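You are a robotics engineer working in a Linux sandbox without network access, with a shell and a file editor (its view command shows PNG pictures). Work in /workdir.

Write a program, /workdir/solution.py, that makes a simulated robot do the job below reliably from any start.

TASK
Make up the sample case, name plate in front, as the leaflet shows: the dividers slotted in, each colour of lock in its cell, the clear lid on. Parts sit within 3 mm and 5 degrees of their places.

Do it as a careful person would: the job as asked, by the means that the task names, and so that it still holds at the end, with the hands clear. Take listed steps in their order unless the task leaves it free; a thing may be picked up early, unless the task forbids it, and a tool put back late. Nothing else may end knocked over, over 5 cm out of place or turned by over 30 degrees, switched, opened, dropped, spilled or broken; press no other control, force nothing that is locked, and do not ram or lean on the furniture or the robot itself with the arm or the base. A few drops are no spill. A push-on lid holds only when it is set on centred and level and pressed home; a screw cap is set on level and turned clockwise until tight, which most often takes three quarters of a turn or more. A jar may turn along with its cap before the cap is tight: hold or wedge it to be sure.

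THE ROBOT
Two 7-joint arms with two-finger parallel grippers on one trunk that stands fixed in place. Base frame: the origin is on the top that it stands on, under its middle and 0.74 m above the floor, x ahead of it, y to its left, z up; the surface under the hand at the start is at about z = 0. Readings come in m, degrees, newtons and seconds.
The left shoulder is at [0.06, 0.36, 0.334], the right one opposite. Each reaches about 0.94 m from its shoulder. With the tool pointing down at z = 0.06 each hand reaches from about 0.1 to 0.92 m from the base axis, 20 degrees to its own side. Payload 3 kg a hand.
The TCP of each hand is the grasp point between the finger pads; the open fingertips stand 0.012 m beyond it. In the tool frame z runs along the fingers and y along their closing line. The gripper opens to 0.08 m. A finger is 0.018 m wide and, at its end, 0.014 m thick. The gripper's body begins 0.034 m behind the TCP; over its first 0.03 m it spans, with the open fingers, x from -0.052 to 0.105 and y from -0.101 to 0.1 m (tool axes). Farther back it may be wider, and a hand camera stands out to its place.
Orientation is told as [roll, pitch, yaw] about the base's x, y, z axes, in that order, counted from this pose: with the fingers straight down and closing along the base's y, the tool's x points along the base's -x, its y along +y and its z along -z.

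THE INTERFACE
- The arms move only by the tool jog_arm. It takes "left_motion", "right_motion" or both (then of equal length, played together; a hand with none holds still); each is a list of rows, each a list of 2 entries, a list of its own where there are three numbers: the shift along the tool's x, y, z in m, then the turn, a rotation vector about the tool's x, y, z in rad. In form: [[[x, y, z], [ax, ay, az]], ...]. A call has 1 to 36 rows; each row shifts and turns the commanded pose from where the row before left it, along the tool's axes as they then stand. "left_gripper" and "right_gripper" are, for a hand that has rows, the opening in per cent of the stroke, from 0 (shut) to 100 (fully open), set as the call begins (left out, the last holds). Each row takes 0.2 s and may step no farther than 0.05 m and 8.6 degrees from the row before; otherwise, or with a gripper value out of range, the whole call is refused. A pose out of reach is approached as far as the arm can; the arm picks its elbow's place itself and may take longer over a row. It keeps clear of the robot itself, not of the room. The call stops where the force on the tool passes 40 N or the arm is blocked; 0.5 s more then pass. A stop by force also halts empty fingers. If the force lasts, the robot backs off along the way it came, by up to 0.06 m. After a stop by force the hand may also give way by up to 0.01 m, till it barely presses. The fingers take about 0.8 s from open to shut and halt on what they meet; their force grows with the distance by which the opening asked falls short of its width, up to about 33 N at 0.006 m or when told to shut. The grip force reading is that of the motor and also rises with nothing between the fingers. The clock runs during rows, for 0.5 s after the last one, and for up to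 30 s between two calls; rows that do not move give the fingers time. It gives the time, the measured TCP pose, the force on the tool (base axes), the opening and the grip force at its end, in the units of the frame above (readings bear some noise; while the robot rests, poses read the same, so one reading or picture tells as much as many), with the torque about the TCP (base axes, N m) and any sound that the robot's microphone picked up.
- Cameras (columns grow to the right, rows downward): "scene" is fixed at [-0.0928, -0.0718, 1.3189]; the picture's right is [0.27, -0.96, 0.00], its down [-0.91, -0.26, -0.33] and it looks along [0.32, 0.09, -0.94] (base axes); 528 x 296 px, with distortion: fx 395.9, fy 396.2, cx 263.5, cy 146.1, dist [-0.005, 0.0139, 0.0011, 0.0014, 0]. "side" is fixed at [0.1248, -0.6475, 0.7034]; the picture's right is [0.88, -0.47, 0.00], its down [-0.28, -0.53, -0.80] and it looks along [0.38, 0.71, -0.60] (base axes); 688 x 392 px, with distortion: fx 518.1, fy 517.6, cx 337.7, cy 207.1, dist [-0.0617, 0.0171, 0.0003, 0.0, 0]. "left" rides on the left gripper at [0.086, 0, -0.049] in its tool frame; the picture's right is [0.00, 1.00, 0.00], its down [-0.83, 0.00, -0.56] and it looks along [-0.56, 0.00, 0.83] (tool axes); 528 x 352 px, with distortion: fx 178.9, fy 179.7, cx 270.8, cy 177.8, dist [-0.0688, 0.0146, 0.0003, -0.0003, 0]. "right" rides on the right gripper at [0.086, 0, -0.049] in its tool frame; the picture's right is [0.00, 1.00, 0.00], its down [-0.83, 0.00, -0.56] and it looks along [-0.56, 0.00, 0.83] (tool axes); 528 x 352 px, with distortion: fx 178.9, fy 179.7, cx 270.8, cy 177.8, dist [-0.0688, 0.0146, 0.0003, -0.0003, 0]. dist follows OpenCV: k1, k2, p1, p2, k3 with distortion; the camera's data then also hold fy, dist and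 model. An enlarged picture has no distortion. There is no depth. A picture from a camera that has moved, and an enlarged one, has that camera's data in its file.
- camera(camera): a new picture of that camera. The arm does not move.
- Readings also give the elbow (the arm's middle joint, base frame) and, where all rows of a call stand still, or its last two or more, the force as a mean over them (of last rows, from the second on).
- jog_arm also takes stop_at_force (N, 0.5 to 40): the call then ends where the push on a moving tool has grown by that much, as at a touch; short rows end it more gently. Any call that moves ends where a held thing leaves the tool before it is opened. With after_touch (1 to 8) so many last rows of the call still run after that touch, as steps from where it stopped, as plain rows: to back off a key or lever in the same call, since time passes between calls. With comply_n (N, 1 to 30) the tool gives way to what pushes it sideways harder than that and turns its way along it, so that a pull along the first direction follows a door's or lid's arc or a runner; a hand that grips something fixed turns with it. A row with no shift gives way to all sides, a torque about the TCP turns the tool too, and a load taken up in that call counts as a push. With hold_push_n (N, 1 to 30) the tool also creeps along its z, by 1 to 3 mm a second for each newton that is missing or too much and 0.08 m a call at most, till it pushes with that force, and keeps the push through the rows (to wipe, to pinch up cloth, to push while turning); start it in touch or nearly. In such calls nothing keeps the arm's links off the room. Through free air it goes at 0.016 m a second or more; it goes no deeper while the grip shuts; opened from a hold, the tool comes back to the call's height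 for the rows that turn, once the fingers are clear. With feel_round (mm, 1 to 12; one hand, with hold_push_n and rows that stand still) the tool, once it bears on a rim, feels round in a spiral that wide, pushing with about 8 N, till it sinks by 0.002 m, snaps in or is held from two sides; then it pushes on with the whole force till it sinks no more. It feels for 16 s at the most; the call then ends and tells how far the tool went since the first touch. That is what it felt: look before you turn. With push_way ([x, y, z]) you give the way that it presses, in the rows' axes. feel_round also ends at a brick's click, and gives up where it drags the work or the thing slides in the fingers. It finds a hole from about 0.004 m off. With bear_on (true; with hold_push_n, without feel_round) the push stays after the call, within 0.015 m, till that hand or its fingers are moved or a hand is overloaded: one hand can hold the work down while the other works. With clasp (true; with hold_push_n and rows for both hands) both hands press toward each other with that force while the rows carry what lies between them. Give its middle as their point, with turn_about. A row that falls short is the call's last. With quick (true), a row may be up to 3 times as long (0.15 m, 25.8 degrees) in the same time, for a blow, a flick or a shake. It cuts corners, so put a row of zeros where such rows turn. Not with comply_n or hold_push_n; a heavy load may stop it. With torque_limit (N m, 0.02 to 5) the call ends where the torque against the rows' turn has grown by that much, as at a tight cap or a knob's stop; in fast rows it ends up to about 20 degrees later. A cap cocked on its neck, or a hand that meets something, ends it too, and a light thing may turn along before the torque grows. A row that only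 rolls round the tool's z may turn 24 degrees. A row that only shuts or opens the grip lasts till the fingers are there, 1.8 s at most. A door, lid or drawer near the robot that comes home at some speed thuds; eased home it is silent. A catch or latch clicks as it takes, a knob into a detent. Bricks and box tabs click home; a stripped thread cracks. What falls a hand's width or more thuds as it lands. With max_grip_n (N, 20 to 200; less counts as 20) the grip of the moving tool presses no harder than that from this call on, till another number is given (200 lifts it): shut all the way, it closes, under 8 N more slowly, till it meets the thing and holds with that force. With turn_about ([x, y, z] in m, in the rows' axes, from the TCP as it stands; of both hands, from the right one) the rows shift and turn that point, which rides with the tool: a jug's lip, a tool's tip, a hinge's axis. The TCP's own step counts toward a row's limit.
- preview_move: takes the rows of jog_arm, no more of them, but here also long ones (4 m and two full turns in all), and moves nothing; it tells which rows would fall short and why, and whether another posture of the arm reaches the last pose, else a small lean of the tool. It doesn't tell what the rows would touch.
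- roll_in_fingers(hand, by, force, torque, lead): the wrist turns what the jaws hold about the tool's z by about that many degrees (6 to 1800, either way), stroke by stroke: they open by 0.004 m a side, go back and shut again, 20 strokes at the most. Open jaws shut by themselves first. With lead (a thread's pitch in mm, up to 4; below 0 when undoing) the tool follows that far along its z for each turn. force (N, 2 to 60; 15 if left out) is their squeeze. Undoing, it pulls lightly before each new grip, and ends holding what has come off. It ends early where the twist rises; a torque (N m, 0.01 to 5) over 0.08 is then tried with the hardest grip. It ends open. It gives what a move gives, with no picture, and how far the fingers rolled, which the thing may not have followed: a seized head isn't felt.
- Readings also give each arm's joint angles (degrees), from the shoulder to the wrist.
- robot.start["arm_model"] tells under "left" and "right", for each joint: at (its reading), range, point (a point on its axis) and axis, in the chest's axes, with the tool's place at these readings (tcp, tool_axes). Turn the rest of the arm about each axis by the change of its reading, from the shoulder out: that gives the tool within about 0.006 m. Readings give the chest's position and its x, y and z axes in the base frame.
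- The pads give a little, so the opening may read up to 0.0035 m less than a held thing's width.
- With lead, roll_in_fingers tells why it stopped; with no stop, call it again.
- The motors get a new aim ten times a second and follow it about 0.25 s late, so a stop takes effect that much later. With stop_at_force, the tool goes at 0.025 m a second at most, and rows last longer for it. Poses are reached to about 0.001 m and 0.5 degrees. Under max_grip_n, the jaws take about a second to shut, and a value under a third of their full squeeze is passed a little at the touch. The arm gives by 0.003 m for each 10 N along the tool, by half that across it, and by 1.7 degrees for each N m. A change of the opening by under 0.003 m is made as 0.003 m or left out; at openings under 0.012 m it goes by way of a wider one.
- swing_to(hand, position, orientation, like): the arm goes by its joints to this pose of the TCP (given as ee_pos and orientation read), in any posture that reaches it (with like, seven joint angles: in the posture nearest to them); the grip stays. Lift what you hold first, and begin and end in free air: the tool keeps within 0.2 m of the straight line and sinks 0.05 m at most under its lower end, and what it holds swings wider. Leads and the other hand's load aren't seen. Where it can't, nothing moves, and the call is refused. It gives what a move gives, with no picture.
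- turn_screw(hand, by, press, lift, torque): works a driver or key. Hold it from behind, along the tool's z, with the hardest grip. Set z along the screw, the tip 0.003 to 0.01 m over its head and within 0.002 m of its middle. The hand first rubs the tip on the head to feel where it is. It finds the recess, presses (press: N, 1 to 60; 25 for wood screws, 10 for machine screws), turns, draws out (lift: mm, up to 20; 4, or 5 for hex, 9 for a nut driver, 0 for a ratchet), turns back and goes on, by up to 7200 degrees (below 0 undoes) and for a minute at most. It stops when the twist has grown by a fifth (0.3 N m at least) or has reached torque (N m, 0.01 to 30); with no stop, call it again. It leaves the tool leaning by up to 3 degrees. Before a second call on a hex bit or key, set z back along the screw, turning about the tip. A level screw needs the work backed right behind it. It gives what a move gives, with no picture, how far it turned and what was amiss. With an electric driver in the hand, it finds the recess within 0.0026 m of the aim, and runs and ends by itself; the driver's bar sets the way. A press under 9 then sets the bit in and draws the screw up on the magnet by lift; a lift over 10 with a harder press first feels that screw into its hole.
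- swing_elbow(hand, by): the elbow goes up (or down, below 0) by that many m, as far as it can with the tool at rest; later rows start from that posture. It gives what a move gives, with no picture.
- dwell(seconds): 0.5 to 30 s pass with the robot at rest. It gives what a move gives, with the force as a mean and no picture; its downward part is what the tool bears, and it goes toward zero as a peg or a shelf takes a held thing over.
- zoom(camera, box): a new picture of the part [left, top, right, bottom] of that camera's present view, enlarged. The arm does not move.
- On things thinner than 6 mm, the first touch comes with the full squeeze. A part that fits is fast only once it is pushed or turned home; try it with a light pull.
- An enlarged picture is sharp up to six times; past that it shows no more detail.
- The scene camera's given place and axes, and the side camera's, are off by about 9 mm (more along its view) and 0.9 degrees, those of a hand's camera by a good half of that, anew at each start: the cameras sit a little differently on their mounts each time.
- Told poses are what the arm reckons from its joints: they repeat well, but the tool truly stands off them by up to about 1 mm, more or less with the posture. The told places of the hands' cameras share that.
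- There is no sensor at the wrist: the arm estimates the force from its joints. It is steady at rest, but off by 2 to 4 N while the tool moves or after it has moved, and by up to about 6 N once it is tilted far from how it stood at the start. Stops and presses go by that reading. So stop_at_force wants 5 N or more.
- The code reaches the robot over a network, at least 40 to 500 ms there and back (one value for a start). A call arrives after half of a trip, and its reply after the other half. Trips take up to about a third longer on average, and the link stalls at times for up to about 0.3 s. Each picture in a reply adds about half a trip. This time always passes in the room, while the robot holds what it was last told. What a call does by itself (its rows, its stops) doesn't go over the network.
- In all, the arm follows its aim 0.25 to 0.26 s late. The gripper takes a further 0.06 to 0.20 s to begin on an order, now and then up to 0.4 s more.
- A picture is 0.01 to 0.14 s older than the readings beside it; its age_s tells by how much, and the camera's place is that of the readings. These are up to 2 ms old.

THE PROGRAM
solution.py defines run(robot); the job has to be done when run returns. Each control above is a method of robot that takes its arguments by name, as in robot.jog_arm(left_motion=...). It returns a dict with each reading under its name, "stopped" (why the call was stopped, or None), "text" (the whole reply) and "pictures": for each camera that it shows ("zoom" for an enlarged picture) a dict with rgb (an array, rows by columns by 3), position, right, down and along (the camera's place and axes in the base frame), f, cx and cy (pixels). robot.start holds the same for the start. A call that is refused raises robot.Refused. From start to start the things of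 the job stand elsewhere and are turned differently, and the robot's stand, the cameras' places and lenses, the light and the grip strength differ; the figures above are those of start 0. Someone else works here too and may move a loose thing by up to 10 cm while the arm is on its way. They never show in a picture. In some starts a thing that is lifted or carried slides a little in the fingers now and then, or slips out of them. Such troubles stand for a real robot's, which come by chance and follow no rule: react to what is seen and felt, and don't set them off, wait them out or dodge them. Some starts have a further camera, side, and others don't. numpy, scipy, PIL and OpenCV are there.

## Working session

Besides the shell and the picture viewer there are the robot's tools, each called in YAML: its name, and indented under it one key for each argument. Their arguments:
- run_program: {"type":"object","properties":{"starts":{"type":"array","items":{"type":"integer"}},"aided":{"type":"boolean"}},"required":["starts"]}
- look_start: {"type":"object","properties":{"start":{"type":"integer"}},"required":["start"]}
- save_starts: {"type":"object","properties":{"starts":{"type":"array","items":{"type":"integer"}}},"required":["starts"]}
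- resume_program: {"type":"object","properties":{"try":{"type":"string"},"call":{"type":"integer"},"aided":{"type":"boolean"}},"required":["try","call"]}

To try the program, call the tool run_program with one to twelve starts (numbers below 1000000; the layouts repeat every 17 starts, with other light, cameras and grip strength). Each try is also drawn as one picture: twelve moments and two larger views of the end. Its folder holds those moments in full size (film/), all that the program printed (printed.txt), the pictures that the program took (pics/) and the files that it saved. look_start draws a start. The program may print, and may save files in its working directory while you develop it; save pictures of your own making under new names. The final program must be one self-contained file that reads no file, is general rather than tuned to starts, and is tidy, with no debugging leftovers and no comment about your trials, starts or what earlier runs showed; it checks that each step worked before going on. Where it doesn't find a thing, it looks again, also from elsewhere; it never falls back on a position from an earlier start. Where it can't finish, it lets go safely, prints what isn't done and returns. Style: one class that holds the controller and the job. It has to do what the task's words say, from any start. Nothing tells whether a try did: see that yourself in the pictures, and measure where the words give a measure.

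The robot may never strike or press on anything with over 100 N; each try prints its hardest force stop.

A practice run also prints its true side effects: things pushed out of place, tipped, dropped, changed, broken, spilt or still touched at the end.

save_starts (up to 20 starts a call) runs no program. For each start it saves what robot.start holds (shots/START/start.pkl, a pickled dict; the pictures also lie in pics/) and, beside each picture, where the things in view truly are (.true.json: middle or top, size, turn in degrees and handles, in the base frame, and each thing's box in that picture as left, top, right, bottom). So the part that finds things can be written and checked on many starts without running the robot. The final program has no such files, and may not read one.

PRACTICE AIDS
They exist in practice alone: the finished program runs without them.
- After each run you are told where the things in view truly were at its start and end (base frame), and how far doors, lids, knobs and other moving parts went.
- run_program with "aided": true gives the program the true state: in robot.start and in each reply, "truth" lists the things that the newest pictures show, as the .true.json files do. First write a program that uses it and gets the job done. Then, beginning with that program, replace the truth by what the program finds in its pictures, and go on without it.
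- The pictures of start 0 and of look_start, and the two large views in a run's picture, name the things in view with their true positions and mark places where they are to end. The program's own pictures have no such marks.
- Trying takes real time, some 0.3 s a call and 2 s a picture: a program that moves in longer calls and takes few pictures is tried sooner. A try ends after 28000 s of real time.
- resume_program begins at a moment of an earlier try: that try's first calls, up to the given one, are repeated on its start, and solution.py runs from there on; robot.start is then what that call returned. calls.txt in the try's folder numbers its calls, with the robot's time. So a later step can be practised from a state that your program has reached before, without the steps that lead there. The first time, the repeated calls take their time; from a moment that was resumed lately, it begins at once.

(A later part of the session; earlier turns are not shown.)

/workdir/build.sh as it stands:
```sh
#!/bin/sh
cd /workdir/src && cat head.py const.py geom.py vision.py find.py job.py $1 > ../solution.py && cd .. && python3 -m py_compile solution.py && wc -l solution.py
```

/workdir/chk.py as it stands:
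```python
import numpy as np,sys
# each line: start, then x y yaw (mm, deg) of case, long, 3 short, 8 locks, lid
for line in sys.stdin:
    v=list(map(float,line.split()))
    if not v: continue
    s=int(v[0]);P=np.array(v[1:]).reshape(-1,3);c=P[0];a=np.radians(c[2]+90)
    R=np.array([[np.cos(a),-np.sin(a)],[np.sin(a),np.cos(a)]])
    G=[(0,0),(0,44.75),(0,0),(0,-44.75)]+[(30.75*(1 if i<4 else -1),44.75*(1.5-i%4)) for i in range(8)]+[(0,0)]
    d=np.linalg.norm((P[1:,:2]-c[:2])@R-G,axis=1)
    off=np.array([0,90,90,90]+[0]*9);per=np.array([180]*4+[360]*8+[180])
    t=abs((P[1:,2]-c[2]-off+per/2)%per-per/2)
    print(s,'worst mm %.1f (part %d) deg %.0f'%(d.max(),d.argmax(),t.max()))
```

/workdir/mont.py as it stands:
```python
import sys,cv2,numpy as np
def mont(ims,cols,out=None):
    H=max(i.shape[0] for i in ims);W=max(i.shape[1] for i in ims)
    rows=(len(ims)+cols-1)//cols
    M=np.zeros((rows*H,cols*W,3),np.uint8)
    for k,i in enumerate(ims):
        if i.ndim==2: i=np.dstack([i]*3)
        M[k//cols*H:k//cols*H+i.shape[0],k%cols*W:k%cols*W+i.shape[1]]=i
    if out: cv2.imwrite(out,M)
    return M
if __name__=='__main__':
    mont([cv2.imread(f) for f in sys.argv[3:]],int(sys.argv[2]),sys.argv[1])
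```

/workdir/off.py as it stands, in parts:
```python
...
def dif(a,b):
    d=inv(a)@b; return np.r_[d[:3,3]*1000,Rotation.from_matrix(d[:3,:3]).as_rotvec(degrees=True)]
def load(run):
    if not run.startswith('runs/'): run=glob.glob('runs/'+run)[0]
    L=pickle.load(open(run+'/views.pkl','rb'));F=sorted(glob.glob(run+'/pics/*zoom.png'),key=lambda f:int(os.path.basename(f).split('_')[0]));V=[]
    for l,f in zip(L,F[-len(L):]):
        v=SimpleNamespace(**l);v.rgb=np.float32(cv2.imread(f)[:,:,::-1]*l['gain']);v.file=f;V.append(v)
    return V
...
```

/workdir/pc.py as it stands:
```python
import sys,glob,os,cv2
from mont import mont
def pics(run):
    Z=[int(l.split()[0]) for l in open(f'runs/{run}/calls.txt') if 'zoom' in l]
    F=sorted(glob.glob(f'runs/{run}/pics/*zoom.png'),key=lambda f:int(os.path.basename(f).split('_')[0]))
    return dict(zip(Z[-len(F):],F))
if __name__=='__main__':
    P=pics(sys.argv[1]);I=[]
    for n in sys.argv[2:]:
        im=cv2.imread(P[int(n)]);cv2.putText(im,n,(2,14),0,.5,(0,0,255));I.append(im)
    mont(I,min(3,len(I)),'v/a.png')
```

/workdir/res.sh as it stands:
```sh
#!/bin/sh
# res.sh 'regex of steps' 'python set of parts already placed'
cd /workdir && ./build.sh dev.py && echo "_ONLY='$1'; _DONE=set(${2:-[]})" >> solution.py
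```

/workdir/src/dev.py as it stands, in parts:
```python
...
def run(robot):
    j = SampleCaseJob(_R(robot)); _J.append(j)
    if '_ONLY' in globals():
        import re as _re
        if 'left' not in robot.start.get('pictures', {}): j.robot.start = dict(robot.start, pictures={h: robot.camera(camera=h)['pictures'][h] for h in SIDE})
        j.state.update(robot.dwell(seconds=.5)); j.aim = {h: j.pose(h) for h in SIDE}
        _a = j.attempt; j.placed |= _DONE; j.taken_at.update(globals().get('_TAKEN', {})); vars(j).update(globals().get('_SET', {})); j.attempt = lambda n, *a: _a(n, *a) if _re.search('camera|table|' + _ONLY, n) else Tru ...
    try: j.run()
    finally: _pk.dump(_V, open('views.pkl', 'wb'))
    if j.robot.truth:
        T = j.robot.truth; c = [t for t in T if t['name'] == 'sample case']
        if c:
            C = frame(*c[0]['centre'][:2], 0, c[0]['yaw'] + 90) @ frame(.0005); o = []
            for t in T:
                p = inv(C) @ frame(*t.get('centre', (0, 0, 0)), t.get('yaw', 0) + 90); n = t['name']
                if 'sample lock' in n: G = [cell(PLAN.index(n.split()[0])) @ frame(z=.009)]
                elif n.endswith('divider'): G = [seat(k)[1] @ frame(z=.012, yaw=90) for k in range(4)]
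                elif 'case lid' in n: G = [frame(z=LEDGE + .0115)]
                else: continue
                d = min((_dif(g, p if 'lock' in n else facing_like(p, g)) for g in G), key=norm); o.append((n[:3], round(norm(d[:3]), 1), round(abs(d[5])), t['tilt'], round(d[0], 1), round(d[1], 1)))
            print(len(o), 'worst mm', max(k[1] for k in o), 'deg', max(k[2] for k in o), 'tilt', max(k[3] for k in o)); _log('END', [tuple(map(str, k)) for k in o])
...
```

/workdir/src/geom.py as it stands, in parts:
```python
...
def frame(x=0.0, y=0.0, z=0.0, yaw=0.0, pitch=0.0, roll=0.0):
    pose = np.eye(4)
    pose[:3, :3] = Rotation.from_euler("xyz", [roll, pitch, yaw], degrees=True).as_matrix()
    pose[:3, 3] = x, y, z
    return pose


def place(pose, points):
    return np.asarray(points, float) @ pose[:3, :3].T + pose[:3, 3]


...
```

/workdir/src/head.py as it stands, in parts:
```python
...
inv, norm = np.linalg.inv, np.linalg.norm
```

```bash
cd /workdir && python3 chk.py <<'E'
114 265 -52 -80.5 266 -52 -80 258 -8 -170 265 -52 -170 273 -96 -170 285 19 -81 291 -26 -81 299 -69 -79 306 -113 -81 224 8 -81 230 -35 -81 238 -79 -80 246 -123 -81 265 -52 -81
115 263 15 -108 264 15 -108 278 57 162 264 15 162 250 -28 162 313 70 -107 300 27 -107 287 -16 -107 274 -59 -107 256 89 -108 241 46 -108 228 3 -108 213 -40 -107 265 14 -108
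116 251 62 -95 252 62 85 256 107 175 252 62 175 248 18 175 289 126 -94 284 81 -96 280 37 -95 276 -7 -95 227 132 -95 223 88 -96 219 43 -96 215 -2 -95 253 62 85
117 294 8 -88 295 8 -88 294 53 2 295 8 2 296 -37 2 324 76 -89 324 31 -88 326 -14 -88 327 -59 -88 263 74 -88 263 29 -88 265 -16 -88 265 -61 -89 295 8 -89
118 277 -81 -84 277 -81 -84 272 -36 -174 277 -81 -174 282 -125 -174 301 -11 -85 306 -55 -83 310 -100 -84 315 -144 -83 240 -18 -85 244 -62 -84 249 -106 -84 255 -150 -84 278 -81 -84
119 291 -77 -104 291 -77 -104 302 -34 166 292 -77 166 280 -121 166 337 -19 -104 326 -63 -104 315 -107 -103 305 -149 -104 278 -6 -105 267 -48 -104 256 -92 -104 245 -136 -104 292 -77 -104
120 265 -44 -75 266 -44 -75 254 -1 -165 265 -45 -165 276 -88 -166 277 29 -76 289 -15 -75 301 -59 -74 312 -101 -76 218 12 -75 230 -30 -75 242 -73 -76 253 -117 -75 266 -44 -75
121 274 -38 -85 274 -37 -85 271 7 -175 274 -37 -175 278 -82 -175 299 32 -86 303 -13 -85 306 -57 -86 310 -102 -86 237 27 -86 242 -17 -86 245 -61 -86 248 -107 -86 275 -37 -85
122 270 -37 -84 271 -37 -84 266 8 -174 270 -37 -174 275 -81 -174 295 33 -85 299 -12 -84 303 -56 -84 308 -100 -84 233 27 -84 238 -18 -84 242 -62 -85 246 -107 -84 271 -37 -84
123 214 -13 -93 215 -13 -93 217 32 177 215 -13 177 213 -58 177 249 52 -93 246 8 -92 244 -36 -92 242 -81 -91 188 55 -93 186 10 -93 184 -35 -93 182 -79 -91 216 -13 -93
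124 258 -131 -74 258 -131 -74 246 -88 16 258 -131 16 270 -174 16 269 -58 -73 282 -101 -75 294 -145 -75 307 -187 -74 210 -74 -75 222 -117 -74 233 -161 -74 247 -204 -76 258 -130 -75
125 267 -62 -114 268 -63 -114 286 -22 156 268 -63 156 249 -103 156 322 -13 -114 304 -55 -114 286 -95 -114 268 -135 -114 267 11 -114 248 -30 -115 230 -70 -114 211 -112 -114 267 -62 -114
E
cat > seq.py <<'E'
import sys
L=[l.split() for l in open(f'runs/{sys.argv[1]}/calls.txt')]
Z=[int(l[0]) for l in L if l[-1]=='zoom']
print(sys.argv[1],[(max(z for z in Z if z<int(l[0])),int(l[0]),min([z for z in Z if z>int(l[0])]+[9999])) for l in L if l[-1]=='dwell'])
E
for s in 114 115 123 124 120; do python3 seq.py 051_start$s; done
```

```text
114 worst mm 1.3 (part 5) deg 2
115 worst mm 2.6 (part 7) deg 1
116 worst mm 2.0 (part 12) deg 1
117 worst mm 2.1 (part 8) deg 1
118 worst mm 1.8 (part 11) deg 1
119 worst mm 1.7 (part 8) deg 1
120 worst mm 1.4 (part 6) deg 1
121 worst mm 2.0 (part 10) deg 1
122 worst mm 1.4 (part 4) deg 1
123 worst mm 2.3 (part 11) deg 2
124 worst mm 1.6 (part 10) deg 2
125 worst mm 1.4 (part 0) deg 1
051_start114 [(64, 70, 74), (110, 116, 120), (133, 139, 143), (462, 469, 474), (462, 471, 474), (475, 480, 485), (475, 482, 485), (486, 493, 505), (486, 495, 505), (533, 539, 545), (533, 540, 545), (583, 590, 595), (583, 592, 595), (596, 603, 608), (596, 605, 608), (609, 616, 630), (609, 618, 630), (666, 671, 676), (666, 673, 676), (677, 684, 689), (677, 686, 689), (690, 697, 711), (690, 699, 711), (747, 754, 759), (747, 756, 759), (760, 764, 769), (760, 766, 769), (770, 777, 790), (770, 779, 790), (825, 830, 836), (825, 832, 836)]
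051_start115 [(62, 68, 72), (85, 89, 95), (85, 91, 95), (108, 114, 118), (131, 134, 138), (418, 427, 431), (455, 461, 465), (747, 753, 758), (747, 754, 758), (813, 820, 824)]
051_start123 [(94, 99, 103), (139, 143, 147), (162, 168, 172), (344, 351, 355)]
051_start124 [(80, 86, 90), (103, 107, 111), (333, 342, 346), (354, 360, 365), (354, 361, 365), (495, 502, 507), (495, 504, 507), (508, 515, 519)]
051_start120 [(63, 69, 73), (87, 93, 99), (87, 95, 99), (136, 142, 146), (556, 562, 567)]
```

```bash
cd /workdir && python3 - <<'E'
import cv2
from pc import pics
from mont import mont
I=[]
for r,ns in (('115',(418,431,432)),('123',(344,355,356)),('124',(333,346,347))):
    P=pics('051_start'+r)
    for n in ns:
        n=min(k for k in P if k>=n)
        im=cv2.imread(P[n]);cv2.putText(im,f'{r} {n}',(2,14),0,.5,(0,0,255));I.append(im)
mont(I,3,'v/a.png')
E
sed -n '416,433p' runs/051_start115/calls.txt | tr '\n' ';'; echo; sed -n '342,358p' runs/051_start123/calls.txt | tr '\n' ';'; echo; sed -n '331,366p' runs/051_start124/calls.txt | tr '\n' ';'
```

```text
416 935.5 s jog_arm;417 935.7 s zoom;418 936.1 s zoom;419 939.3 s jog_arm;420 940.6 s jog_arm;421 941.9 s jog_arm;422 943.2 s jog_arm;423 945.9 s jog_arm;424 947.4 s jog_arm;425 948.7 s jog_arm;426 950.1 s jog_arm;427 951.8 s dwell;428 952.8 s jog_arm;429 954.8 s jog_arm;430 957.7 s jog_arm;431 957.9 s zoom;432 958.3 s zoom;433 963.7 s jog_arm;
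342 679.2 s jog_arm;343 679.2 s zoom;344 679.5 s zoom;345 682.6 s jog_arm;346 683.8 s jog_arm;347 686.4 s jog_arm;348 687.7 s jog_arm;349 689.3 s jog_arm;350 690.2 s jog_arm;351 691.8 s dwell;352 692.8 s jog_arm;353 694.5 s jog_arm;354 697.5 s jog_arm;355 697.6 s zoom;356 697.8 s zoom;357 702.3 s jog_arm;358 703.3 s swing_to;
331 784.1 s jog_arm;332 784.5 s zoom;333 785.0 s zoom;334 788.5 s jog_arm;335 790.0 s jog_arm;336 791.4 s jog_arm;337 792.9 s jog_arm;338 795.8 s jog_arm;339 797.4 s jog_arm;340 798.8 s jog_arm;341 800.2 s jog_arm;342 802.0 s dwell;343 803.2 s jog_arm;344 805.3 s jog_arm;345 808.5 s jog_arm;346 808.9 s zoom;347 809.5 s zoom;348 815.5 s jog_arm;349 816.5 s swing_to;350 823.7 s jog_arm;351 824.0 s zoom;352 833.5 s jog_arm;353 835.1 s jog_arm;354 835.4 s zoom;355 837.1 s jog_arm;356 839.7 s jog_arm;357 841.7 s jog_arm;358 844.2 s jog_arm;359 846.0 s jog_arm;360 847.8 s dwell;361 849.6 s dwell;362 853.3 s jog_arm;363 854.7 s swing_to;364 860.1 s jog_arm;365 860.5 s zoom;366 869.0 s jog_arm;
```

View /workdir/v/a.png

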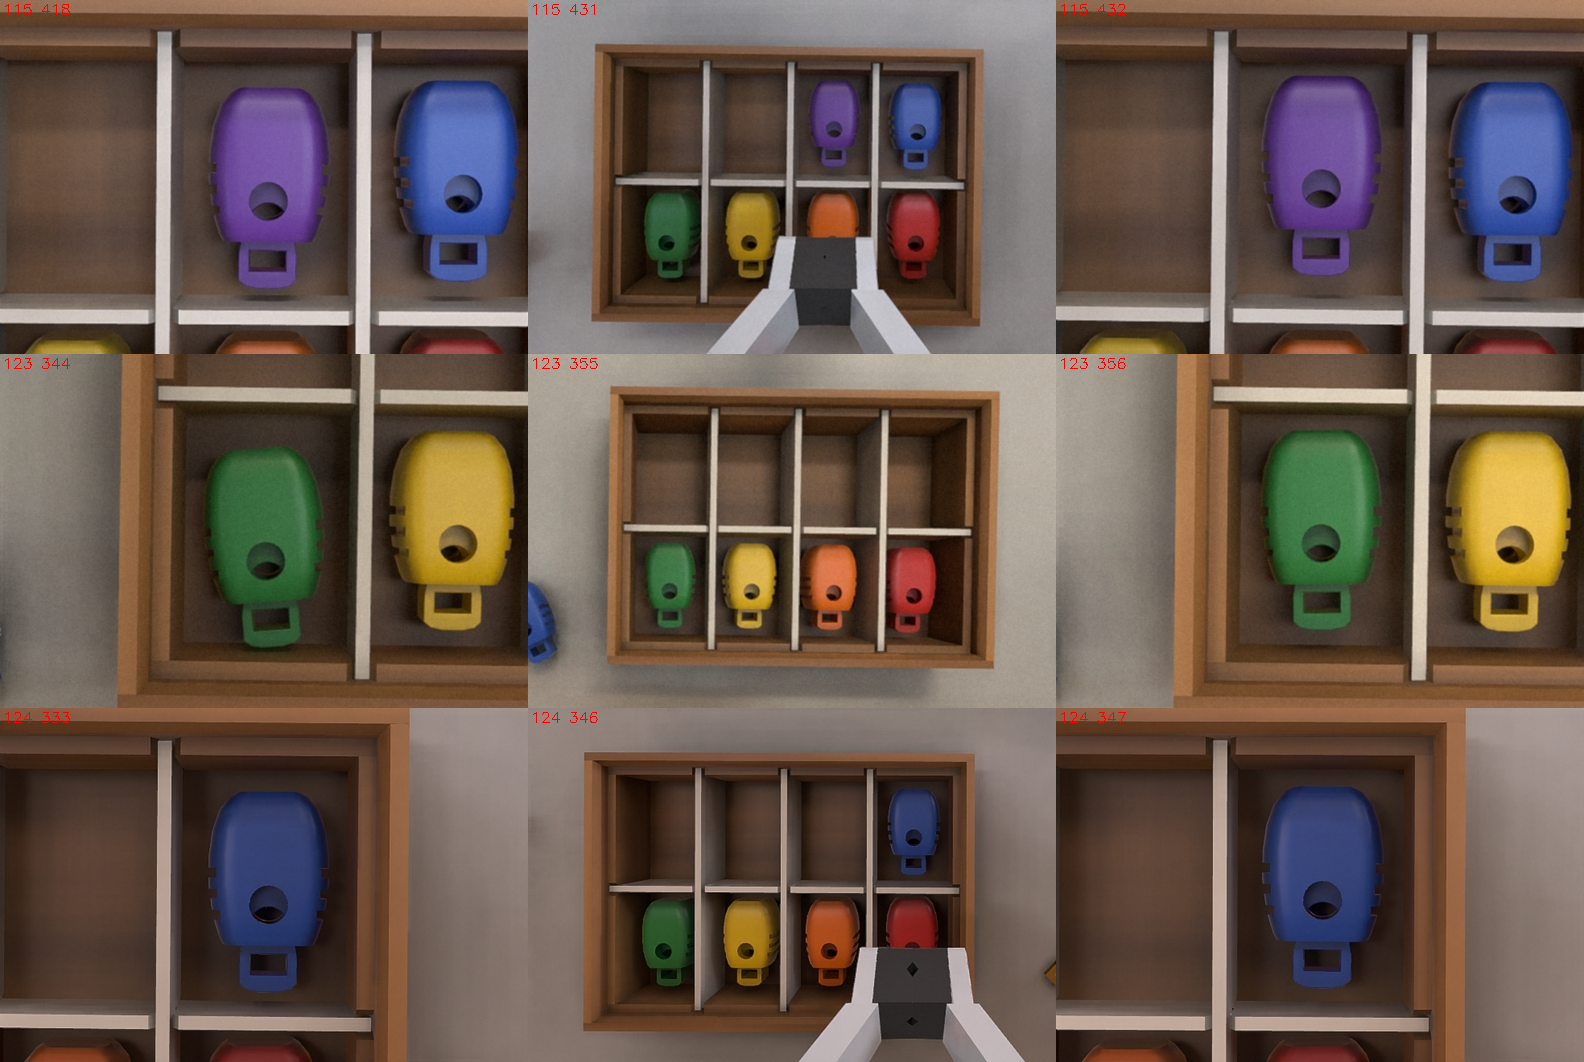

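```bash
cd /workdir && cat > solution.py <<'E'
def show(tag, s):
    for h in ('left', 'right'):
        if s[h + '_ee_pos'][2] < 0.2:
            print(tag, h, s['stopped'] and s['stopped'][:170], s[h + '_ee_pos'], s[h + '_orientation'], s[h + '_contact_force'], s[h + '_opening'], s[h + '_joint angles'])
def run(robot):
    show('start', robot.start)
    show('dwell', robot.dwell(seconds=1))
E
```

```text
(no output)
```

resume_program:
  try: "051_start123"
  call: 350

```text
start 123: the program ran to its end; ended at 692 s after 1 calls; force stops 1, the hardest at 40 N; side effects: sm green is still touched; picture: runs/052_start123/film.png
truly, at the start (base frame, m): sample case middle [0.222, -0.012, 0.019], turned 103.0 degrees; long divider middle [0.446, 0.246, 0.017], turned -96.0 degrees; short divider middle [0.35, 0.256, 0.017], turned -96.0 degrees; short divider middle [0.382, 0.253, 0.017], turned -96.0 degrees; short divider middle [0.414, 0.249, 0.017], turned -96.0 degrees; red sample lock middle [0.445, 0.024, 0.009], turned -99.0 degrees; orange sample lock middle [0.379, -0.025, 0.009], turned -92.0 degrees; yellow sample lock middle [0.374, -0.163, 0.009], turned -88.0 degrees; green sample lock middle [0.383, 0.138, 0.009], turned -110.0 degrees; blue sample lock middle [0.274, -0.162, 0.009], turned -64.0 degrees; purple sample lock middle [0.384, -0.074, 0.009], turned -97.0 degrees; white sample lock middle [0.355, 0.065, 0.009], turned -104.0 degrees; black sample lock middle [0.45, 0.107, 0.009], turned -84.0 degrees; clear case lid middle [0.24, 0.259, 0.012], turned -93.0 degrees; lock leaflet middle [0.589, -0.37, 0.133], turned -90.0 degrees; large plunger middle [0.44, -0.323, 0.023], turned -90.0 degrees
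truly, at the end (base frame, m): sample case middle [0.221, -0.011, 0.019], turned -90.0 degrees; long divider middle [0.221, -0.011, 0.018], turned -90.0 degrees; short divider middle [0.221, 0.034, 0.018], turned 180.0 degrees; short divider middle [0.221, -0.011, 0.018], turned 180.0 degrees; short divider middle [0.221, -0.055, 0.018], turned 180.0 degrees; red sample lock middle [0.253, 0.056, 0.015], turned -90.0 degrees; orange sample lock middle [0.251, 0.012, 0.015], turned -90.0 degrees; yellow sample lock middle [0.251, -0.033, 0.015], turned -90.0 degrees; green sample lock middle [0.251, -0.078, 0.015], turned -89.0 degrees; blue sample lock middle [0.274, -0.162, 0.009], turned -64.0 degrees; purple sample lock middle [0.384, -0.074, 0.009], turned -97.0 degrees; white sample lock middle [0.355, 0.065, 0.009], turned -104.0 degrees; black sample lock middle [0.45, 0.107, 0.009], turned -84.0 degrees; clear case lid middle [0.24, 0.259, 0.012], turned -93.0 degrees; large housing middle [0.225, -0.22, 0.018], turned -76.0 degrees; large spring middle [0.38, -0.233, 0.021], turned -90.0 degrees
start right stopped in row 2 (right hand): the force on the tool passed its limit at 40 N (the readings are from after the stop); the commanded pose is now the measured one [0.2536, -0.0778, 0.0361] [0.0, -0.1, 0.1] [0.2, -1.1, -1.4] 0.0002 [53.0, 13.3, 0.9, 163.9, -6.2, 2.8, 60.0]
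dwell right None [0.2535, -0.0779, 0.0361] [0.0, -0.1, 0.1] [0.2, -1.1, -1.7] 0.0 [53.1, 13.3, 0.9, 163.9, -6.3, 2.7, 60.1]
```

resume_program:
  try: "051_start123"
  call: 349

```text
start 123: the program ran to its end; ended at 691 s after 1 calls; force stops 0; side effects: sm green is still touched; picture: runs/053_start123/film.png
truly, at the start (base frame, m): sample case middle [0.222, -0.012, 0.019], turned 103.0 degrees; long divider middle [0.446, 0.246, 0.017], turned -96.0 degrees; short divider middle [0.35, 0.256, 0.017], turned -96.0 degrees; short divider middle [0.382, 0.253, 0.017], turned -96.0 degrees; short divider middle [0.414, 0.249, 0.017], turned -96.0 degrees; red sample lock middle [0.445, 0.024, 0.009], turned -99.0 degrees; orange sample lock middle [0.379, -0.025, 0.009], turned -92.0 degrees; yellow sample lock middle [0.374, -0.163, 0.009], turned -88.0 degrees; green sample lock middle [0.383, 0.138, 0.009], turned -110.0 degrees; blue sample lock middle [0.274, -0.162, 0.009], turned -64.0 degrees; purple sample lock middle [0.384, -0.074, 0.009], turned -97.0 degrees; white sample lock middle [0.355, 0.065, 0.009], turned -104.0 degrees; black sample lock middle [0.45, 0.107, 0.009], turned -84.0 degrees; clear case lid middle [0.24, 0.259, 0.012], turned -93.0 degrees; lock leaflet middle [0.589, -0.37, 0.133], turned -90.0 degrees; large plunger middle [0.44, -0.323, 0.023], turned -90.0 degrees
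truly, at the end (base frame, m): sample case middle [0.221, -0.011, 0.019], turned -90.0 degrees; long divider middle [0.221, -0.011, 0.018], turned -90.0 degrees; short divider middle [0.221, 0.034, 0.018], turned 180.0 degrees; short divider middle [0.221, -0.011, 0.018], turned 180.0 degrees; short divider middle [0.221, -0.055, 0.018], turned 180.0 degrees; red sample lock middle [0.252, 0.056, 0.015], turned -90.0 degrees; orange sample lock middle [0.251, 0.012, 0.015], turned -90.0 degrees; yellow sample lock middle [0.251, -0.033, 0.015], turned -90.0 degrees; green sample lock middle [0.254, -0.078, 0.015], turned -89.0 degrees; blue sample lock middle [0.274, -0.162, 0.009], turned -64.0 degrees; purple sample lock middle [0.384, -0.074, 0.009], turned -97.0 degrees; white sample lock middle [0.355, 0.065, 0.009], turned -104.0 degrees; black sample lock middle [0.45, 0.107, 0.009], turned -84.0 degrees; clear case lid middle [0.24, 0.259, 0.012], turned -93.0 degrees; large housing middle [0.225, -0.22, 0.018], turned -76.0 degrees; large spring middle [0.38, -0.233, 0.021], turned -90.0 degrees
start right None [0.2568, -0.0783, 0.0362] [0.1, -0.4, 0.0] [3.5, -2.7, 7.0] 0.0 [53.3, 13.4, 0.3, 163.7, -6.5, 2.5, 60.0]
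dwell right None [0.2568, -0.0782, 0.0362] [0.1, -0.4, 0.0] [3.1, -2.6, 7.0] 0.0 [53.3, 13.4, 0.3, 163.7, -6.5, 2.5, 60.0]
```

```bash
cd /workdir && ./build.sh && python3 - <<'E'
from pc import pics
P=pics('051_start114');print([k for k in P if k>425])
E
python3 pc.py 051_start114 462 475 486 533 583 666 747 770 825
```

```text
1691 solution.py
[429, 430, 432, 433, 435, 436, 438, 439, 441, 442, 444, 445, 447, 448, 450, 451, 453, 455, 461, 462, 474, 475, 485, 486, 505, 507, 508, 510, 511, 513, 514, 516, 517, 519, 520, 522, 523, 525, 526, 528, 529, 531, 533, 545, 547, 548, 550, 551, 553, 554, 556, 557, 559, 560, 562, 563, 565, 566, 568, 569, 571, 573, 582, 583, 595, 596, 608, 609, 630, 632, 633, 635, 636, 638, 639, 641, 642, 644, 645, 647, 648, 650, 651, 653, 654, 656, 658, 665, 666, 676, 677, 689, 690, 711, 713, 714, 716, 717, 719, 720, 722, 723, 725, 726, 728, 729, 731, 732, 734, 735, 737, 739, 746, 747, 759, 760, 769, 770, 790, 792, 793, 795, 796, 798, 799, 801, 802, 804, 805, 807, 808, 810, 811, 813, 814, 816, 818, 824, 825, 836]
```

View /workdir/v/a.png

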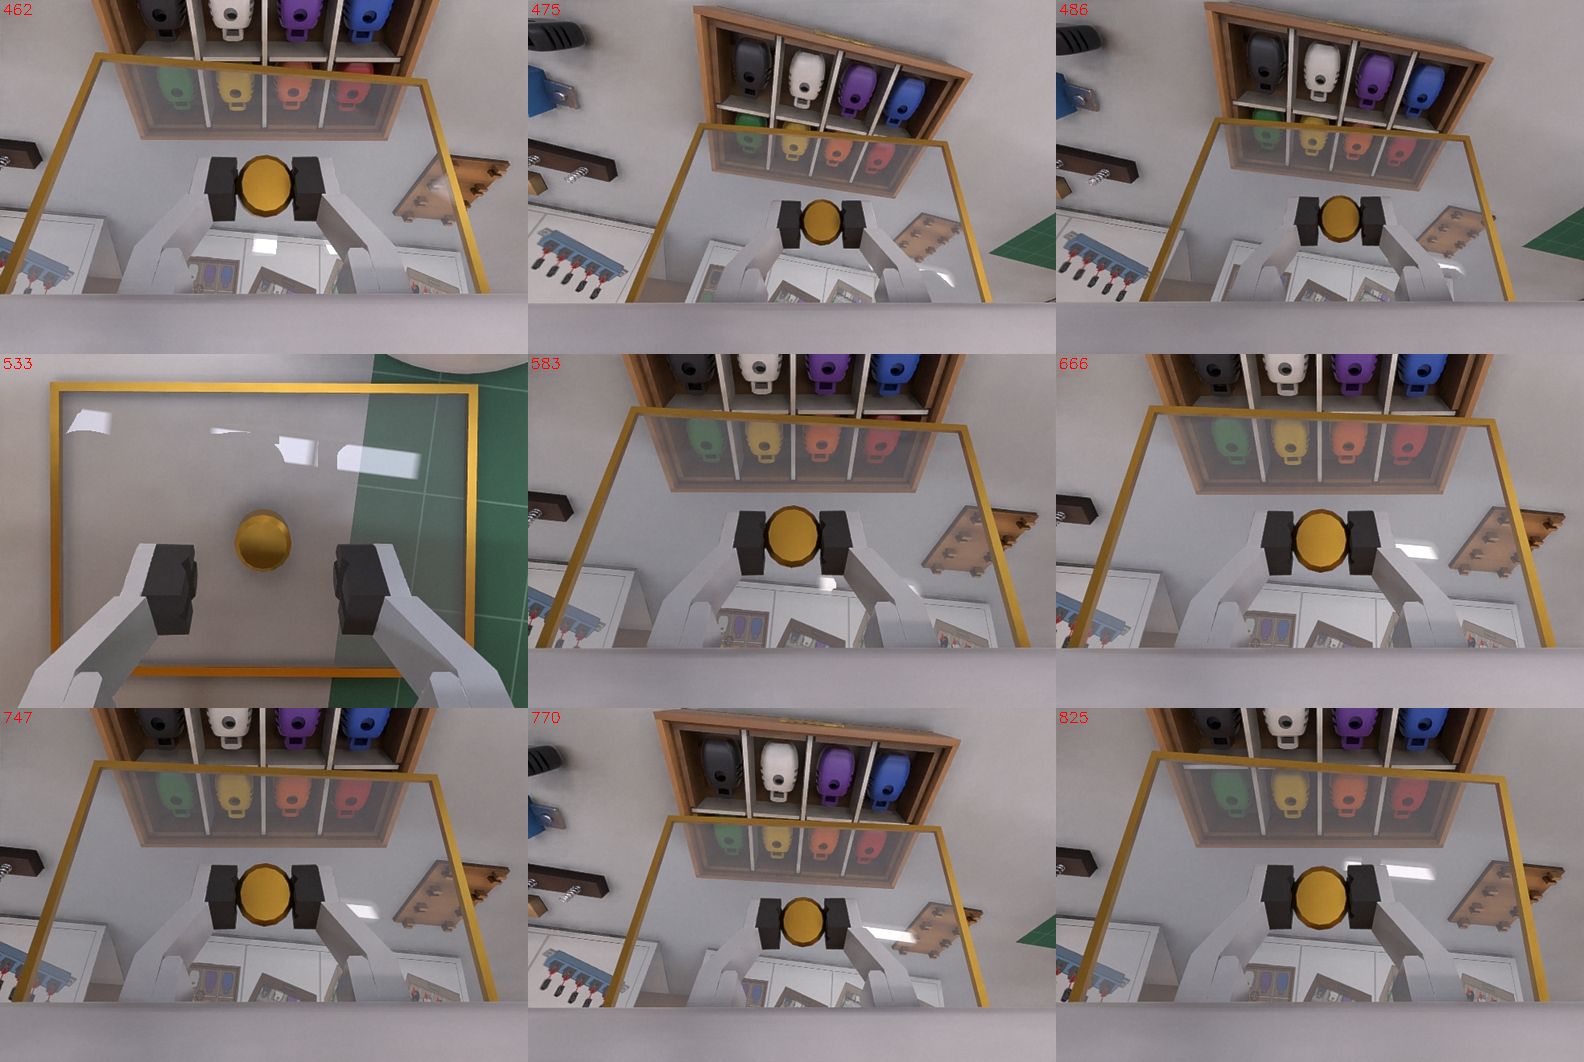

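```bash
cd /workdir && ./res.sh 'lid' '["red","orange","yellow","green","blue","purple","white","black"]'; cat lg.sh off.py
```

```text
1786 solution.py
#!/bin/sh
# lg.sh run pattern
grep -E "${2:-.}" /workdir/runs/$1/dev.txt | sed -E 's/  +/ /g; s/\[ /[/g; s/ \]/]/g; s/(<[a-z_]+)<[a-z_]+/\1/; s/-0\.( |\])/0\1/g; s/([0-9])\.( |\])/\1\2/g; s/.workdir.runs.//; s/.dev.txt//' | cut -c1-${3:-170}
import pickle,glob,time,os
from mont import mont
for f in ('head','const','geom','vision','find'):
    if os.path.exists(f'src/{f}.py'): exec(compile(open(f'src/{f}.py').read(),f,'exec'))
exec(open('src/job.py').read().split('class Sample')[0])
np.set_printoptions(precision=2,suppress=True,linewidth=200)
def tpose(t,z=0):
    if 'divider' in t['name'] and 'holder' not in t['name']: return frame(*t['centre'][:2],t['centre'][2]-.012,t['yaw'])
    return frame(*t['centre'][:2],z,t['yaw']+90)
def load11(s):
    run=f'runs/011_start{s}';L=pickle.load(open(run+'/log.pkl','rb'));F=sorted(glob.glob(run+'/pics/*zoom.png'));V=[];T={};W={}
    for l,f in zip(L,F):
        p=l['pic'];h=l['hand'];rgb=cv2.imread(f)[:,:,::-1].astype(np.float32)
        W.setdefault(h,table_colour(rgb))
        H=np.eye(4);H[:3,:3]=Rotation.from_matrix(np.array([p['right'],p['down'],p['along']]).T@CAMERA[:3,:3].T).as_matrix();H[:3,3]=l['state'][h+'_ee_pos']
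        V.append(SimpleNamespace(rgb=rgb/W[h],raw=rgb,hand=H,eye=H@CAMERA,f=p['f'],centre=np.array([p['cx'],p['cy']]),screens=[(H,hand_boxes(l['state'][h+'_opening']))],tag=l['tag'],side=h))
        for t in l['truth']: T.setdefault(t['name'],t)
    if os.path.exists(run+'/mount.pkl'):
        M=pickle.load(open(run+'/mount.pkl','rb'))
        for v in V: v.eye=v.hand@M[v.side]
    return V,T
S11=(17,19,21,24,27,30,31,33)
def show(view,*mp):
    im=np.clip(view.rgb[:,:,::-1]*150,0,255).astype(np.uint8).copy()
    for m,p in mp:
        for q in drawn(view,m,p)[1]: cv2.circle(im,tuple(np.round(q).astype(int)),0,(0,255,0))
    return im
def dif(a,b):
    d=inv(a)@b; return np.r_[d[:3,3]*1000,Rotation.from_matrix(d[:3,:3]).as_rotvec(degrees=True)]
def load(run):
    if not run.startswith('runs/'): run=glob.glob('runs/'+run)[0]
    L=pickle.load(open(run+'/views.pkl','rb'));F=sorted(glob.glob(run+'/pics/*zoom.png'),key=lambda f:int(os.path.basename(f).split('_')[0]));V=[]
    for l,f in zip(L,F[-len(L):]):
        v=SimpleNamespace(**l);v.rgb=np.float32(cv2.imread(f)[:,:,::-1]*l['gain']);v.file=f;V.append(v)
    return V
def shown(v):
    M={'sample case':case_model,'case lid':lid_model,'sample lock':lock_model}
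    im=show(v);[cv2.circle(im,tuple(np.round(q).astype(int)),0,(0,255,0)) for f in v.fits for q in f[4]];cv2.putText(im,os.path.basename(v.file)[:4]+v.tag[:40],(2,12),0,.4,(0,0,255));return im
if __name__=='__main__':
    import sys
    ims=[]
    for a in sys.argv[1:]:
        if 'start' in a: V=load(a)
        else: ims.append(shown(V[int(a)]))
    mont(ims,min(3,len(ims)),'v/a.png')
```

resume_program:
  try: "051_start114"
  call: 451
  aided: true

```text
start 114: the program ran to its end; ended at 1617 s after 279 calls; force stops 1, the hardest at 46 N; side effects: none; picture: runs/054_start114/film.png
truly, at the start (base frame, m): sample case middle [0.268, -0.05, 0.019], turned -79.0 degrees; long divider middle [0.492, 0.188, 0.017], turned -89.0 degrees; short divider middle [0.396, 0.186, 0.017], turned -89.0 degrees; short divider middle [0.428, 0.186, 0.017], turned -89.0 degrees; short divider middle [0.46, 0.187, 0.017], turned -89.0 degrees; red sample lock middle [0.504, -0.02, 0.009], turned -86.0 degrees; orange sample lock middle [0.367, -0.204, 0.009], turned -99.0 degrees; yellow sample lock middle [0.428, -0.073, 0.009], turned -74.0 degrees; green sample lock middle [0.397, 0.087, 0.009], turned -102.0 degrees; blue sample lock middle [0.446, -0.148, 0.009], turned -107.0 degrees; purple sample lock middle [0.502, -0.073, 0.009], turned -92.0 degrees; white sample lock middle [0.429, 0.012, 0.009], turned -93.0 degrees; black sample lock middle [0.502, 0.066, 0.009], turned -90.0 degrees; clear case lid middle [0.284, 0.227, 0.012], turned -81.0 degrees; sample leaflet middle [0.642, 0.071, 0.133], turned -90.0 degrees; large spring middle [0.43, -0.283, 0.021], turned -90.0 degrees
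truly, at the end (base frame, m): sample case middle [0.265, -0.052, 0.019], turned -81.0 degrees; long divider middle [0.265, -0.052, 0.018], turned -81.0 degrees; short divider middle [0.258, -0.008, 0.018], turned -170.0 degrees; short divider middle [0.265, -0.052, 0.018], turned -170.0 degrees; short divider middle [0.273, -0.096, 0.018], turned -170.0 degrees; red sample lock middle [0.285, 0.02, 0.015], turned -81.0 degrees; orange sample lock middle [0.291, -0.025, 0.015], turned -81.0 degrees; yellow sample lock middle [0.299, -0.069, 0.015], turned -79.0 degrees; green sample lock middle [0.306, -0.113, 0.015], turned -81.0 degrees; blue sample lock middle [0.223, 0.01, 0.015], turned -80.0 degrees; purple sample lock middle [0.231, -0.035, 0.015], turned -81.0 degrees; white sample lock middle [0.238, -0.078, 0.015], turned -80.0 degrees; black sample lock middle [0.247, -0.123, 0.015], turned -81.0 degrees; clear case lid middle [0.265, -0.051, 0.042], turned -80.0 degrees; large spring middle [0.43, -0.467, 0.021], turned -90.0 degrees; large plunger middle [0.49, -0.511, 0.023], turned -90.0 degrees
put the lid on: the right hand does not get there
put the lid on: the lid does not go down onto the case
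put the lid on: it slipped out of the fingers
The case is made up.
13 worst mm 1.7 deg 2 tilt 0
```

```bash
cd /workdir && ./lg.sh 054_start114 'held|feel|STOP|TROUBLE|grasp|mount|slide' 200
```

```text
[5 t1082] solve_mount 0.5
[5 t1082] mount left [2.4 2.7 1 0 -0.2 -0.1] [265.3 -51.8 0 0 0 9.4]
[11 t1124] solve_mount 0.41
[11 t1124] mount right [0.1 1.4 -10 0 0 0.1] [265.2 -51.9 0 0 0 9.4]
[30 t1218] TROUBLE the right hand does not get there right (array([208.4, 291.9, 65 , -6.8, 19.2, 38.5]), array([-3.2, -3.3, 26.3, 1.6, -0.8, -4.9]), [57.9, 49.4, 20.7, 81.9, -3.9, 65.8, 42.1])
[48 t1274] feel grasp<put_lid -0.0 [-0.7 -0.2 -0.5 -0.1 -0.3 0.1] [-0.9, -1.2, -2.4]
[48 t1276] grasp right [-0.6 -0.3 -0.4 0 0.1 0.2] 0.0214 [53.7, 58.6, 22.1, 79.9, 10.7, 61.6, 52.9]
[50 t1284] fit_held_lid [-1 0.5 -3.6 -1.6 -31.6 -5.3] 0.87
[50 t1297] STOP follow<move stopped in row 3 (right hand): the force on the tool passed its limit at 46 N (the readings are from after the [0.271, -0.0508, 0.0644] [-3.3, 2.1, 4.6] 0.0217
[50 t1301] STOP follow<move stopped in row 4 (right hand): the force on the tool changed by as much as was asked; the commanded pose now l [0.2705, -0.0513, 0.0642] [-0.7, -2.1, -0.3] 0.0217
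[50 t1304] feel put_lid<close_lid 14.9 [-12.7 1.2 7.8 0.2 -1.3 -0.4] [-2.2, -2.1, 1.5]
[52 t1311] fit_held_lid [0.7 0.2 -0.3 1.4 1.2 1.4] 0.89
[52 t1320] STOP follow<move stopped in row 3 (right hand): the force on the tool changed by as much as was asked; the commanded pose now l [0.2689, -0.0513, 0.064] [-3.3, -0.2, 1.5] 0.0214
[52 t1324] STOP follow<move stopped in row 3 (right hand): the force on the tool changed by as much as was asked; the commanded pose now l [0.2688, -0.0519, 0.0641] [-1.6, -0.1, -2.1] 0.0214
[52 t1327] feel put_lid<close_lid 14.0 [-12.4 0.7 6.4 0.2 0.2 -0.2] [-2.7, -0.4, -0.1]
[54 t1334] fit_held_lid [0.1 0.1 0 0 0 0.1] 0.88
[54 t1346] STOP follow<move stopped in row 3 (right hand): the force on the tool changed by as much as was asked; the commanded pose now l [0.2688, -0.0521, 0.0642] [-2.9, -0.8, -1.4] 0.0214
[54 t1350] STOP follow<move stopped in row 3 (right hand): the force on the tool changed by as much as was asked; the commanded pose now l [0.2683, -0.0521, 0.0639] [-5.9, -0.8, 0.8] 0.0214
[54 t1354] feel put_lid<close_lid 13.6 [-12.5 0.7 5.4 0.1 -0.2 0.1] [-4.4, -2.0, 0.3]
[54 t1369] feel let_go<attempt 2.3 [-1.1 0.7 2 0 0.2 -0.3] [-1.8, -2.4, 2.6]
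[54 t1374] TROUBLE the lid does not go down onto the case right 
[65 t1418] feel slide<nudge -0.4 [0.3 0.2 -0.4 -0.1 -0.1 -0.2] [-0.1, 0.9, 0.0]
[65 t1426] slide [-1.3 0.6 0 0 0 0.2]
[75 t1459] feel grasp<put_lid 0.5 [-0.7 0 0.1 0 -0.1 0] [-0.8, -1.4, 0.3]
[75 t1461] grasp right [-0.6 0 0.1 0 -0.1 0] 0.0214 [53.5, 57.9, 22.2, 81.5, 11.7, 59.5, 54.7]
[75 t1461] STOP follow<move stopped in row 6 (right hand): the held thing left the tool; the commanded pose is now the measured one [0.2068, 0.2918, 0.0616] [-1.6, -0.2, -0.2] 0.0
[75 t1468] TROUBLE it slipped out of the fingers right 
[86 t1508] feel slide<nudge -0.2 [0.4 0.2 -0.2 -0.1 0.2 -0.1] [-1.0, -1.3, -0.1]
[86 t1517] slide [-1.3 0.5 0 0 0 -0.4]
[96 t1548] feel grasp<put_lid -0.3 [-0.3 -0.1 -0.6 -0.1 -0.2 0.4] [-1.2, -0.8, -0.9]
[96 t1550] grasp right [-0.4 -0.1 -0.5 -0.1 -0.2 0.4] 0.0214 [54.6, 57.7, 20.9, 81.3, 12.9, 59.7, 53.8]
[98 t1558] fit_held_lid [-0.7 0.4 -2.1 2.8 -25.8 -5.2] 0.97
[98 t1571] STOP follow<move stopped in row 5 (right hand): the force on the tool changed by as much as was asked; the commanded pose now l [0.267, -0.0514, 0.0585] [-2.8, 0.1, 0.1] 0.0214
[98 t1575] STOP follow<move stopped in row 4 (right hand): the force on the tool changed by as much as was asked; the commanded pose now l [0.2671, -0.0512, 0.058] [-2.5, -0.2, -0.1] 0.0214
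[98 t1578] feel put_lid<close_lid 8.8 [-7.3 -0.3 5 0.3 -0.4 -0.1] [-2.8, -1.0, 0.2]
[100 t1585] fit_held_lid [2.9 0.1 -2.8 2.5 2.5 -0.2] 0.94
[100 t1599] feel put_lid<close_lid 2.1 [-1.5 0.9 1.5 -0.3 -0.1 0] [-2.8, -1.9, 6.6]
```

```bash
cd /workdir && python3 - <<'E'
from off import *
V=load('054_start114')
for i in (50,52,54,98,100):
    v=V[i];t=[t for t in v.truth if 'lid' in t['name']][0]
    print(i,dif(frame(),v.hand),{k:t[k] for k in t if k in('centre','yaw','tilt','axes','quat')}, place(inv(v.hand),t['centre'])*1000)
print(t.keys())
E
ls runs/054_start114/film; python3 - <<'E'
import sys
sys.path.insert(0,'/workdir')
import os; os.chdir('/workdir')
from pc import pics
for r in ('122','124'):
    P=pics('051_start'+r);print([k for k in P if k<90])
E
```

```text
50 [265.8  -52.7  129.3    0.04   0.07   9.52] {'centre': [0.273, -0.052, 0.121], 'yaw': -86.0, 'tilt': 65} [ 7.23 -0.51 -8.29]
52 [269.7  -51.5  129.4    0.09   0.8   22.02] {'centre': [0.277, -0.049, 0.121], 'yaw': -72.0, 'tilt': 63} [ 7.82 -0.45 -8.3 ]
54 [269.5  -52.5  129.4    0.45   0.65  18.39] {'centre': [0.277, -0.05, 0.121], 'yaw': -75.0, 'tilt': 63} [ 7.99 -0.07 -8.32]
98 [265.7  -50.6  129.     0.08  -0.13   9.72] {'centre': [0.273, -0.05, 0.122], 'yaw': -85.0, 'tilt': 59} [ 7.28 -0.65 -7.02]
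100 [267.5  -50.3  129.9   -0.05   0.44  17.88] {'centre': [0.277, -0.048, 0.119], 'yaw': -77.0, 'tilt': 56} [  9.83  -0.73 -10.82]
dict_keys(['name', 'centre', 'size', 'yaw', 'tilt', 'foot_top_z'])
00_0s.png
01_45s.png
02_135s.png
03_194s.png
04_271s.png
05_378s.png
06_582s.png
07_811s.png
08_1005s.png
09_1180s.png
10_1454s.png
11_1617s.png
[6, 8, 10, 12, 14, 16, 22, 24, 26, 28, 30, 32, 35, 37, 39, 41, 43, 45, 48, 50, 52, 54, 56, 58, 62, 64, 66, 68, 70, 72, 75, 77, 81, 83]
[6, 8, 10, 12, 14, 16, 19, 21, 23, 25, 27, 29, 35, 37, 39, 41, 43, 45, 48, 50, 54, 60, 68, 70, 79, 80]
```

```bash
cd /workdir && cat ed.py; ./res.sh 'nothing' >/dev/null; sed -i "s/'camera|table|' + _ONLY/'camera|' + _ONLY/" solution.py
```

```text
def rep(f,*pairs):
    p='/workdir/src/'+f+'.py';s=open(p).read()
    for a,b in zip(pairs[::2],pairs[1::2]):
        assert s.count(a)==1,(s.count(a),a)
        s=s.replace(a,b)
    open(p,'w').write(s)
def fn(f,name,text):
    """replace the def called name (function or method) by text"""
    import re
    p='/workdir/src/'+f+'.py';s=open(p).read()
    m=re.search(r'^( *)def '+name+r'\(',s,re.M);ind=len(m.group(1));L=s[m.start():].split('\n');n=1
    while n<len(L) and (not L[n].strip() or len(L[n])-len(L[n].lstrip())>ind): n+=1
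    while not L[n-1].strip(): n-=1
    rest='\n'.join(L[n:])
    open(p,'w').write(s[:m.start()]+(text.strip('\n')+'\n'+rest if text else rest.lstrip('\n')))
```

run_program:
  starts: [122,111]
  aided: true

```text
start 122: the program ran to its end; ended at 238 s after 103 calls; force stops 0; side effects: none; picture: runs/055_start122/film.png
truly, at the start (base frame, m): sample case middle [0.27, -0.037, 0.019], turned -84.0 degrees; long divider middle [0.49, 0.22, 0.017], turned -91.0 degrees; short divider middle [0.394, 0.222, 0.017], turned -91.0 degrees; short divider middle [0.426, 0.221, 0.017], turned -91.0 degrees; short divider middle [0.458, 0.22, 0.017], turned -91.0 degrees; red sample lock middle [0.493, -0.023, 0.009], turned -93.0 degrees; orange sample lock middle [0.405, -0.075, 0.009], turned -97.0 degrees; yellow sample lock middle [0.489, -0.19, 0.009], turned 21.0 degrees; green sample lock middle [0.407, 0.05, 0.009], turned -63.0 degrees; blue sample lock middle [0.385, -0.183, 0.009], turned -51.0 degrees; purple sample lock middle [0.493, -0.116, 0.009], turned -75.0 degrees; white sample lock middle [0.412, -0.014, 0.009], turned -77.0 degrees; black sample lock middle [0.485, 0.061, 0.009], turned -69.0 degrees; clear case lid middle [0.287, 0.189, 0.012], turned -86.0 degrees; lock leaflet middle [0.639, -0.42, 0.133], turned -90.0 degrees; large plunger middle [0.49, -0.373, 0.023], turned -90.0 degrees
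truly, at the end (base frame, m): sample case middle [0.27, -0.037, 0.019], turned -84.0 degrees; long divider middle [0.49, 0.22, 0.017], turned -91.0 degrees; short divider middle [0.394, 0.222, 0.017], turned -91.0 degrees; short divider middle [0.426, 0.221, 0.017], turned -91.0 degrees; short divider middle [0.458, 0.22, 0.017], turned -91.0 degrees; red sample lock middle [0.493, -0.023, 0.009], turned -93.0 degrees; orange sample lock middle [0.405, -0.075, 0.009], turned -97.0 degrees; yellow sample lock middle [0.489, -0.19, 0.009], turned 21.0 degrees; green sample lock middle [0.407, 0.05, 0.009], turned -63.0 degrees; blue sample lock middle [0.385, -0.183, 0.009], turned -51.0 degrees; purple sample lock middle [0.493, -0.116, 0.009], turned -75.0 degrees; white sample lock middle [0.412, -0.014, 0.009], turned -77.0 degrees; black sample lock middle [0.485, 0.061, 0.009], turned -69.0 degrees; clear case lid middle [0.287, 0.189, 0.012], turned -86.0 degrees; large spring middle [0.43, -0.467, 0.021], turned -90.0 degrees; large plunger middle [0.49, -0.511, 0.023], turned -90.0 degrees
set up the right camera: the views of the case do not agree
set up the right camera: the views of the case do not agree
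set up the right camera: the views of the case do not agree
set up the right camera: the views of the case do not agree
set up the right camera: the views of the case do not agree
The case is made up.
13 worst mm 308.9 deg 105 tilt 0

start 111: the program ran to its end; ended at 82 s after 36 calls; force stops 0; side effects: none; picture: runs/055_start111/film.png
truly, at the start (base frame, m): sample case middle [0.226, 0.009, 0.019], turned -85.0 degrees; long divider middle [0.459, 0.283, 0.017], turned -95.0 degrees; short divider middle [0.364, 0.292, 0.017], turned -95.0 degrees; short divider middle [0.396, 0.289, 0.017], turned -95.0 degrees; short divider middle [0.428, 0.286, 0.017], turned -95.0 degrees; red sample lock middle [0.444, 0.038, 0.009], turned -82.0 degrees; orange sample lock middle [0.308, -0.132, 0.009], turned -77.0 degrees; yellow sample lock middle [0.385, -0.032, 0.009], turned -74.0 degrees; green sample lock middle [0.38, 0.116, 0.009], turned -82.0 degrees; blue sample lock middle [0.418, -0.111, 0.009], turned -71.0 degrees; purple sample lock middle [0.453, -0.029, 0.009], turned -93.0 degrees; white sample lock middle [0.352, 0.046, 0.009], turned -97.0 degrees; black sample lock middle [0.39, 0.188, 0.009], turned -99.0 degrees; clear case lid middle [0.22, 0.251, 0.012], turned -108.0 degrees; large spring middle [0.38, -0.233, 0.021], turned -90.0 degrees; sample leaflet middle [0.595, 0.103, 0.133], turned -89.0 degrees
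truly, at the end (base frame, m): sample case middle [0.226, 0.009, 0.019], turned -85.0 degrees; long divider middle [0.459, 0.283, 0.017], turned -95.0 degrees; short divider middle [0.364, 0.292, 0.017], turned -95.0 degrees; short divider middle [0.396, 0.289, 0.017], turned -95.0 degrees; short divider middle [0.428, 0.286, 0.017], turned -95.0 degrees; red sample lock middle [0.444, 0.038, 0.009], turned -82.0 degrees; orange sample lock middle [0.308, -0.132, 0.009], turned -77.0 degrees; yellow sample lock middle [0.385, -0.032, 0.009], turned -74.0 degrees; green sample lock middle [0.38, 0.116, 0.009], turned -82.0 degrees; blue sample lock middle [0.418, -0.111, 0.009], turned -71.0 degrees; purple sample lock middle [0.453, -0.029, 0.009], turned -93.0 degrees; white sample lock middle [0.352, 0.046, 0.009], turned -97.0 degrees; black sample lock middle [0.39, 0.188, 0.009], turned -99.0 degrees; clear case lid middle [0.22, 0.251, 0.012], turned -108.0 degrees; large plunger middle [0.44, -0.461, 0.023], turned -90.0 degrees; return spring middle [0.41, -0.675, 0.023], turned -90.0 degrees
The case is made up.
13 worst mm 329.4 deg 80 tilt 0
```

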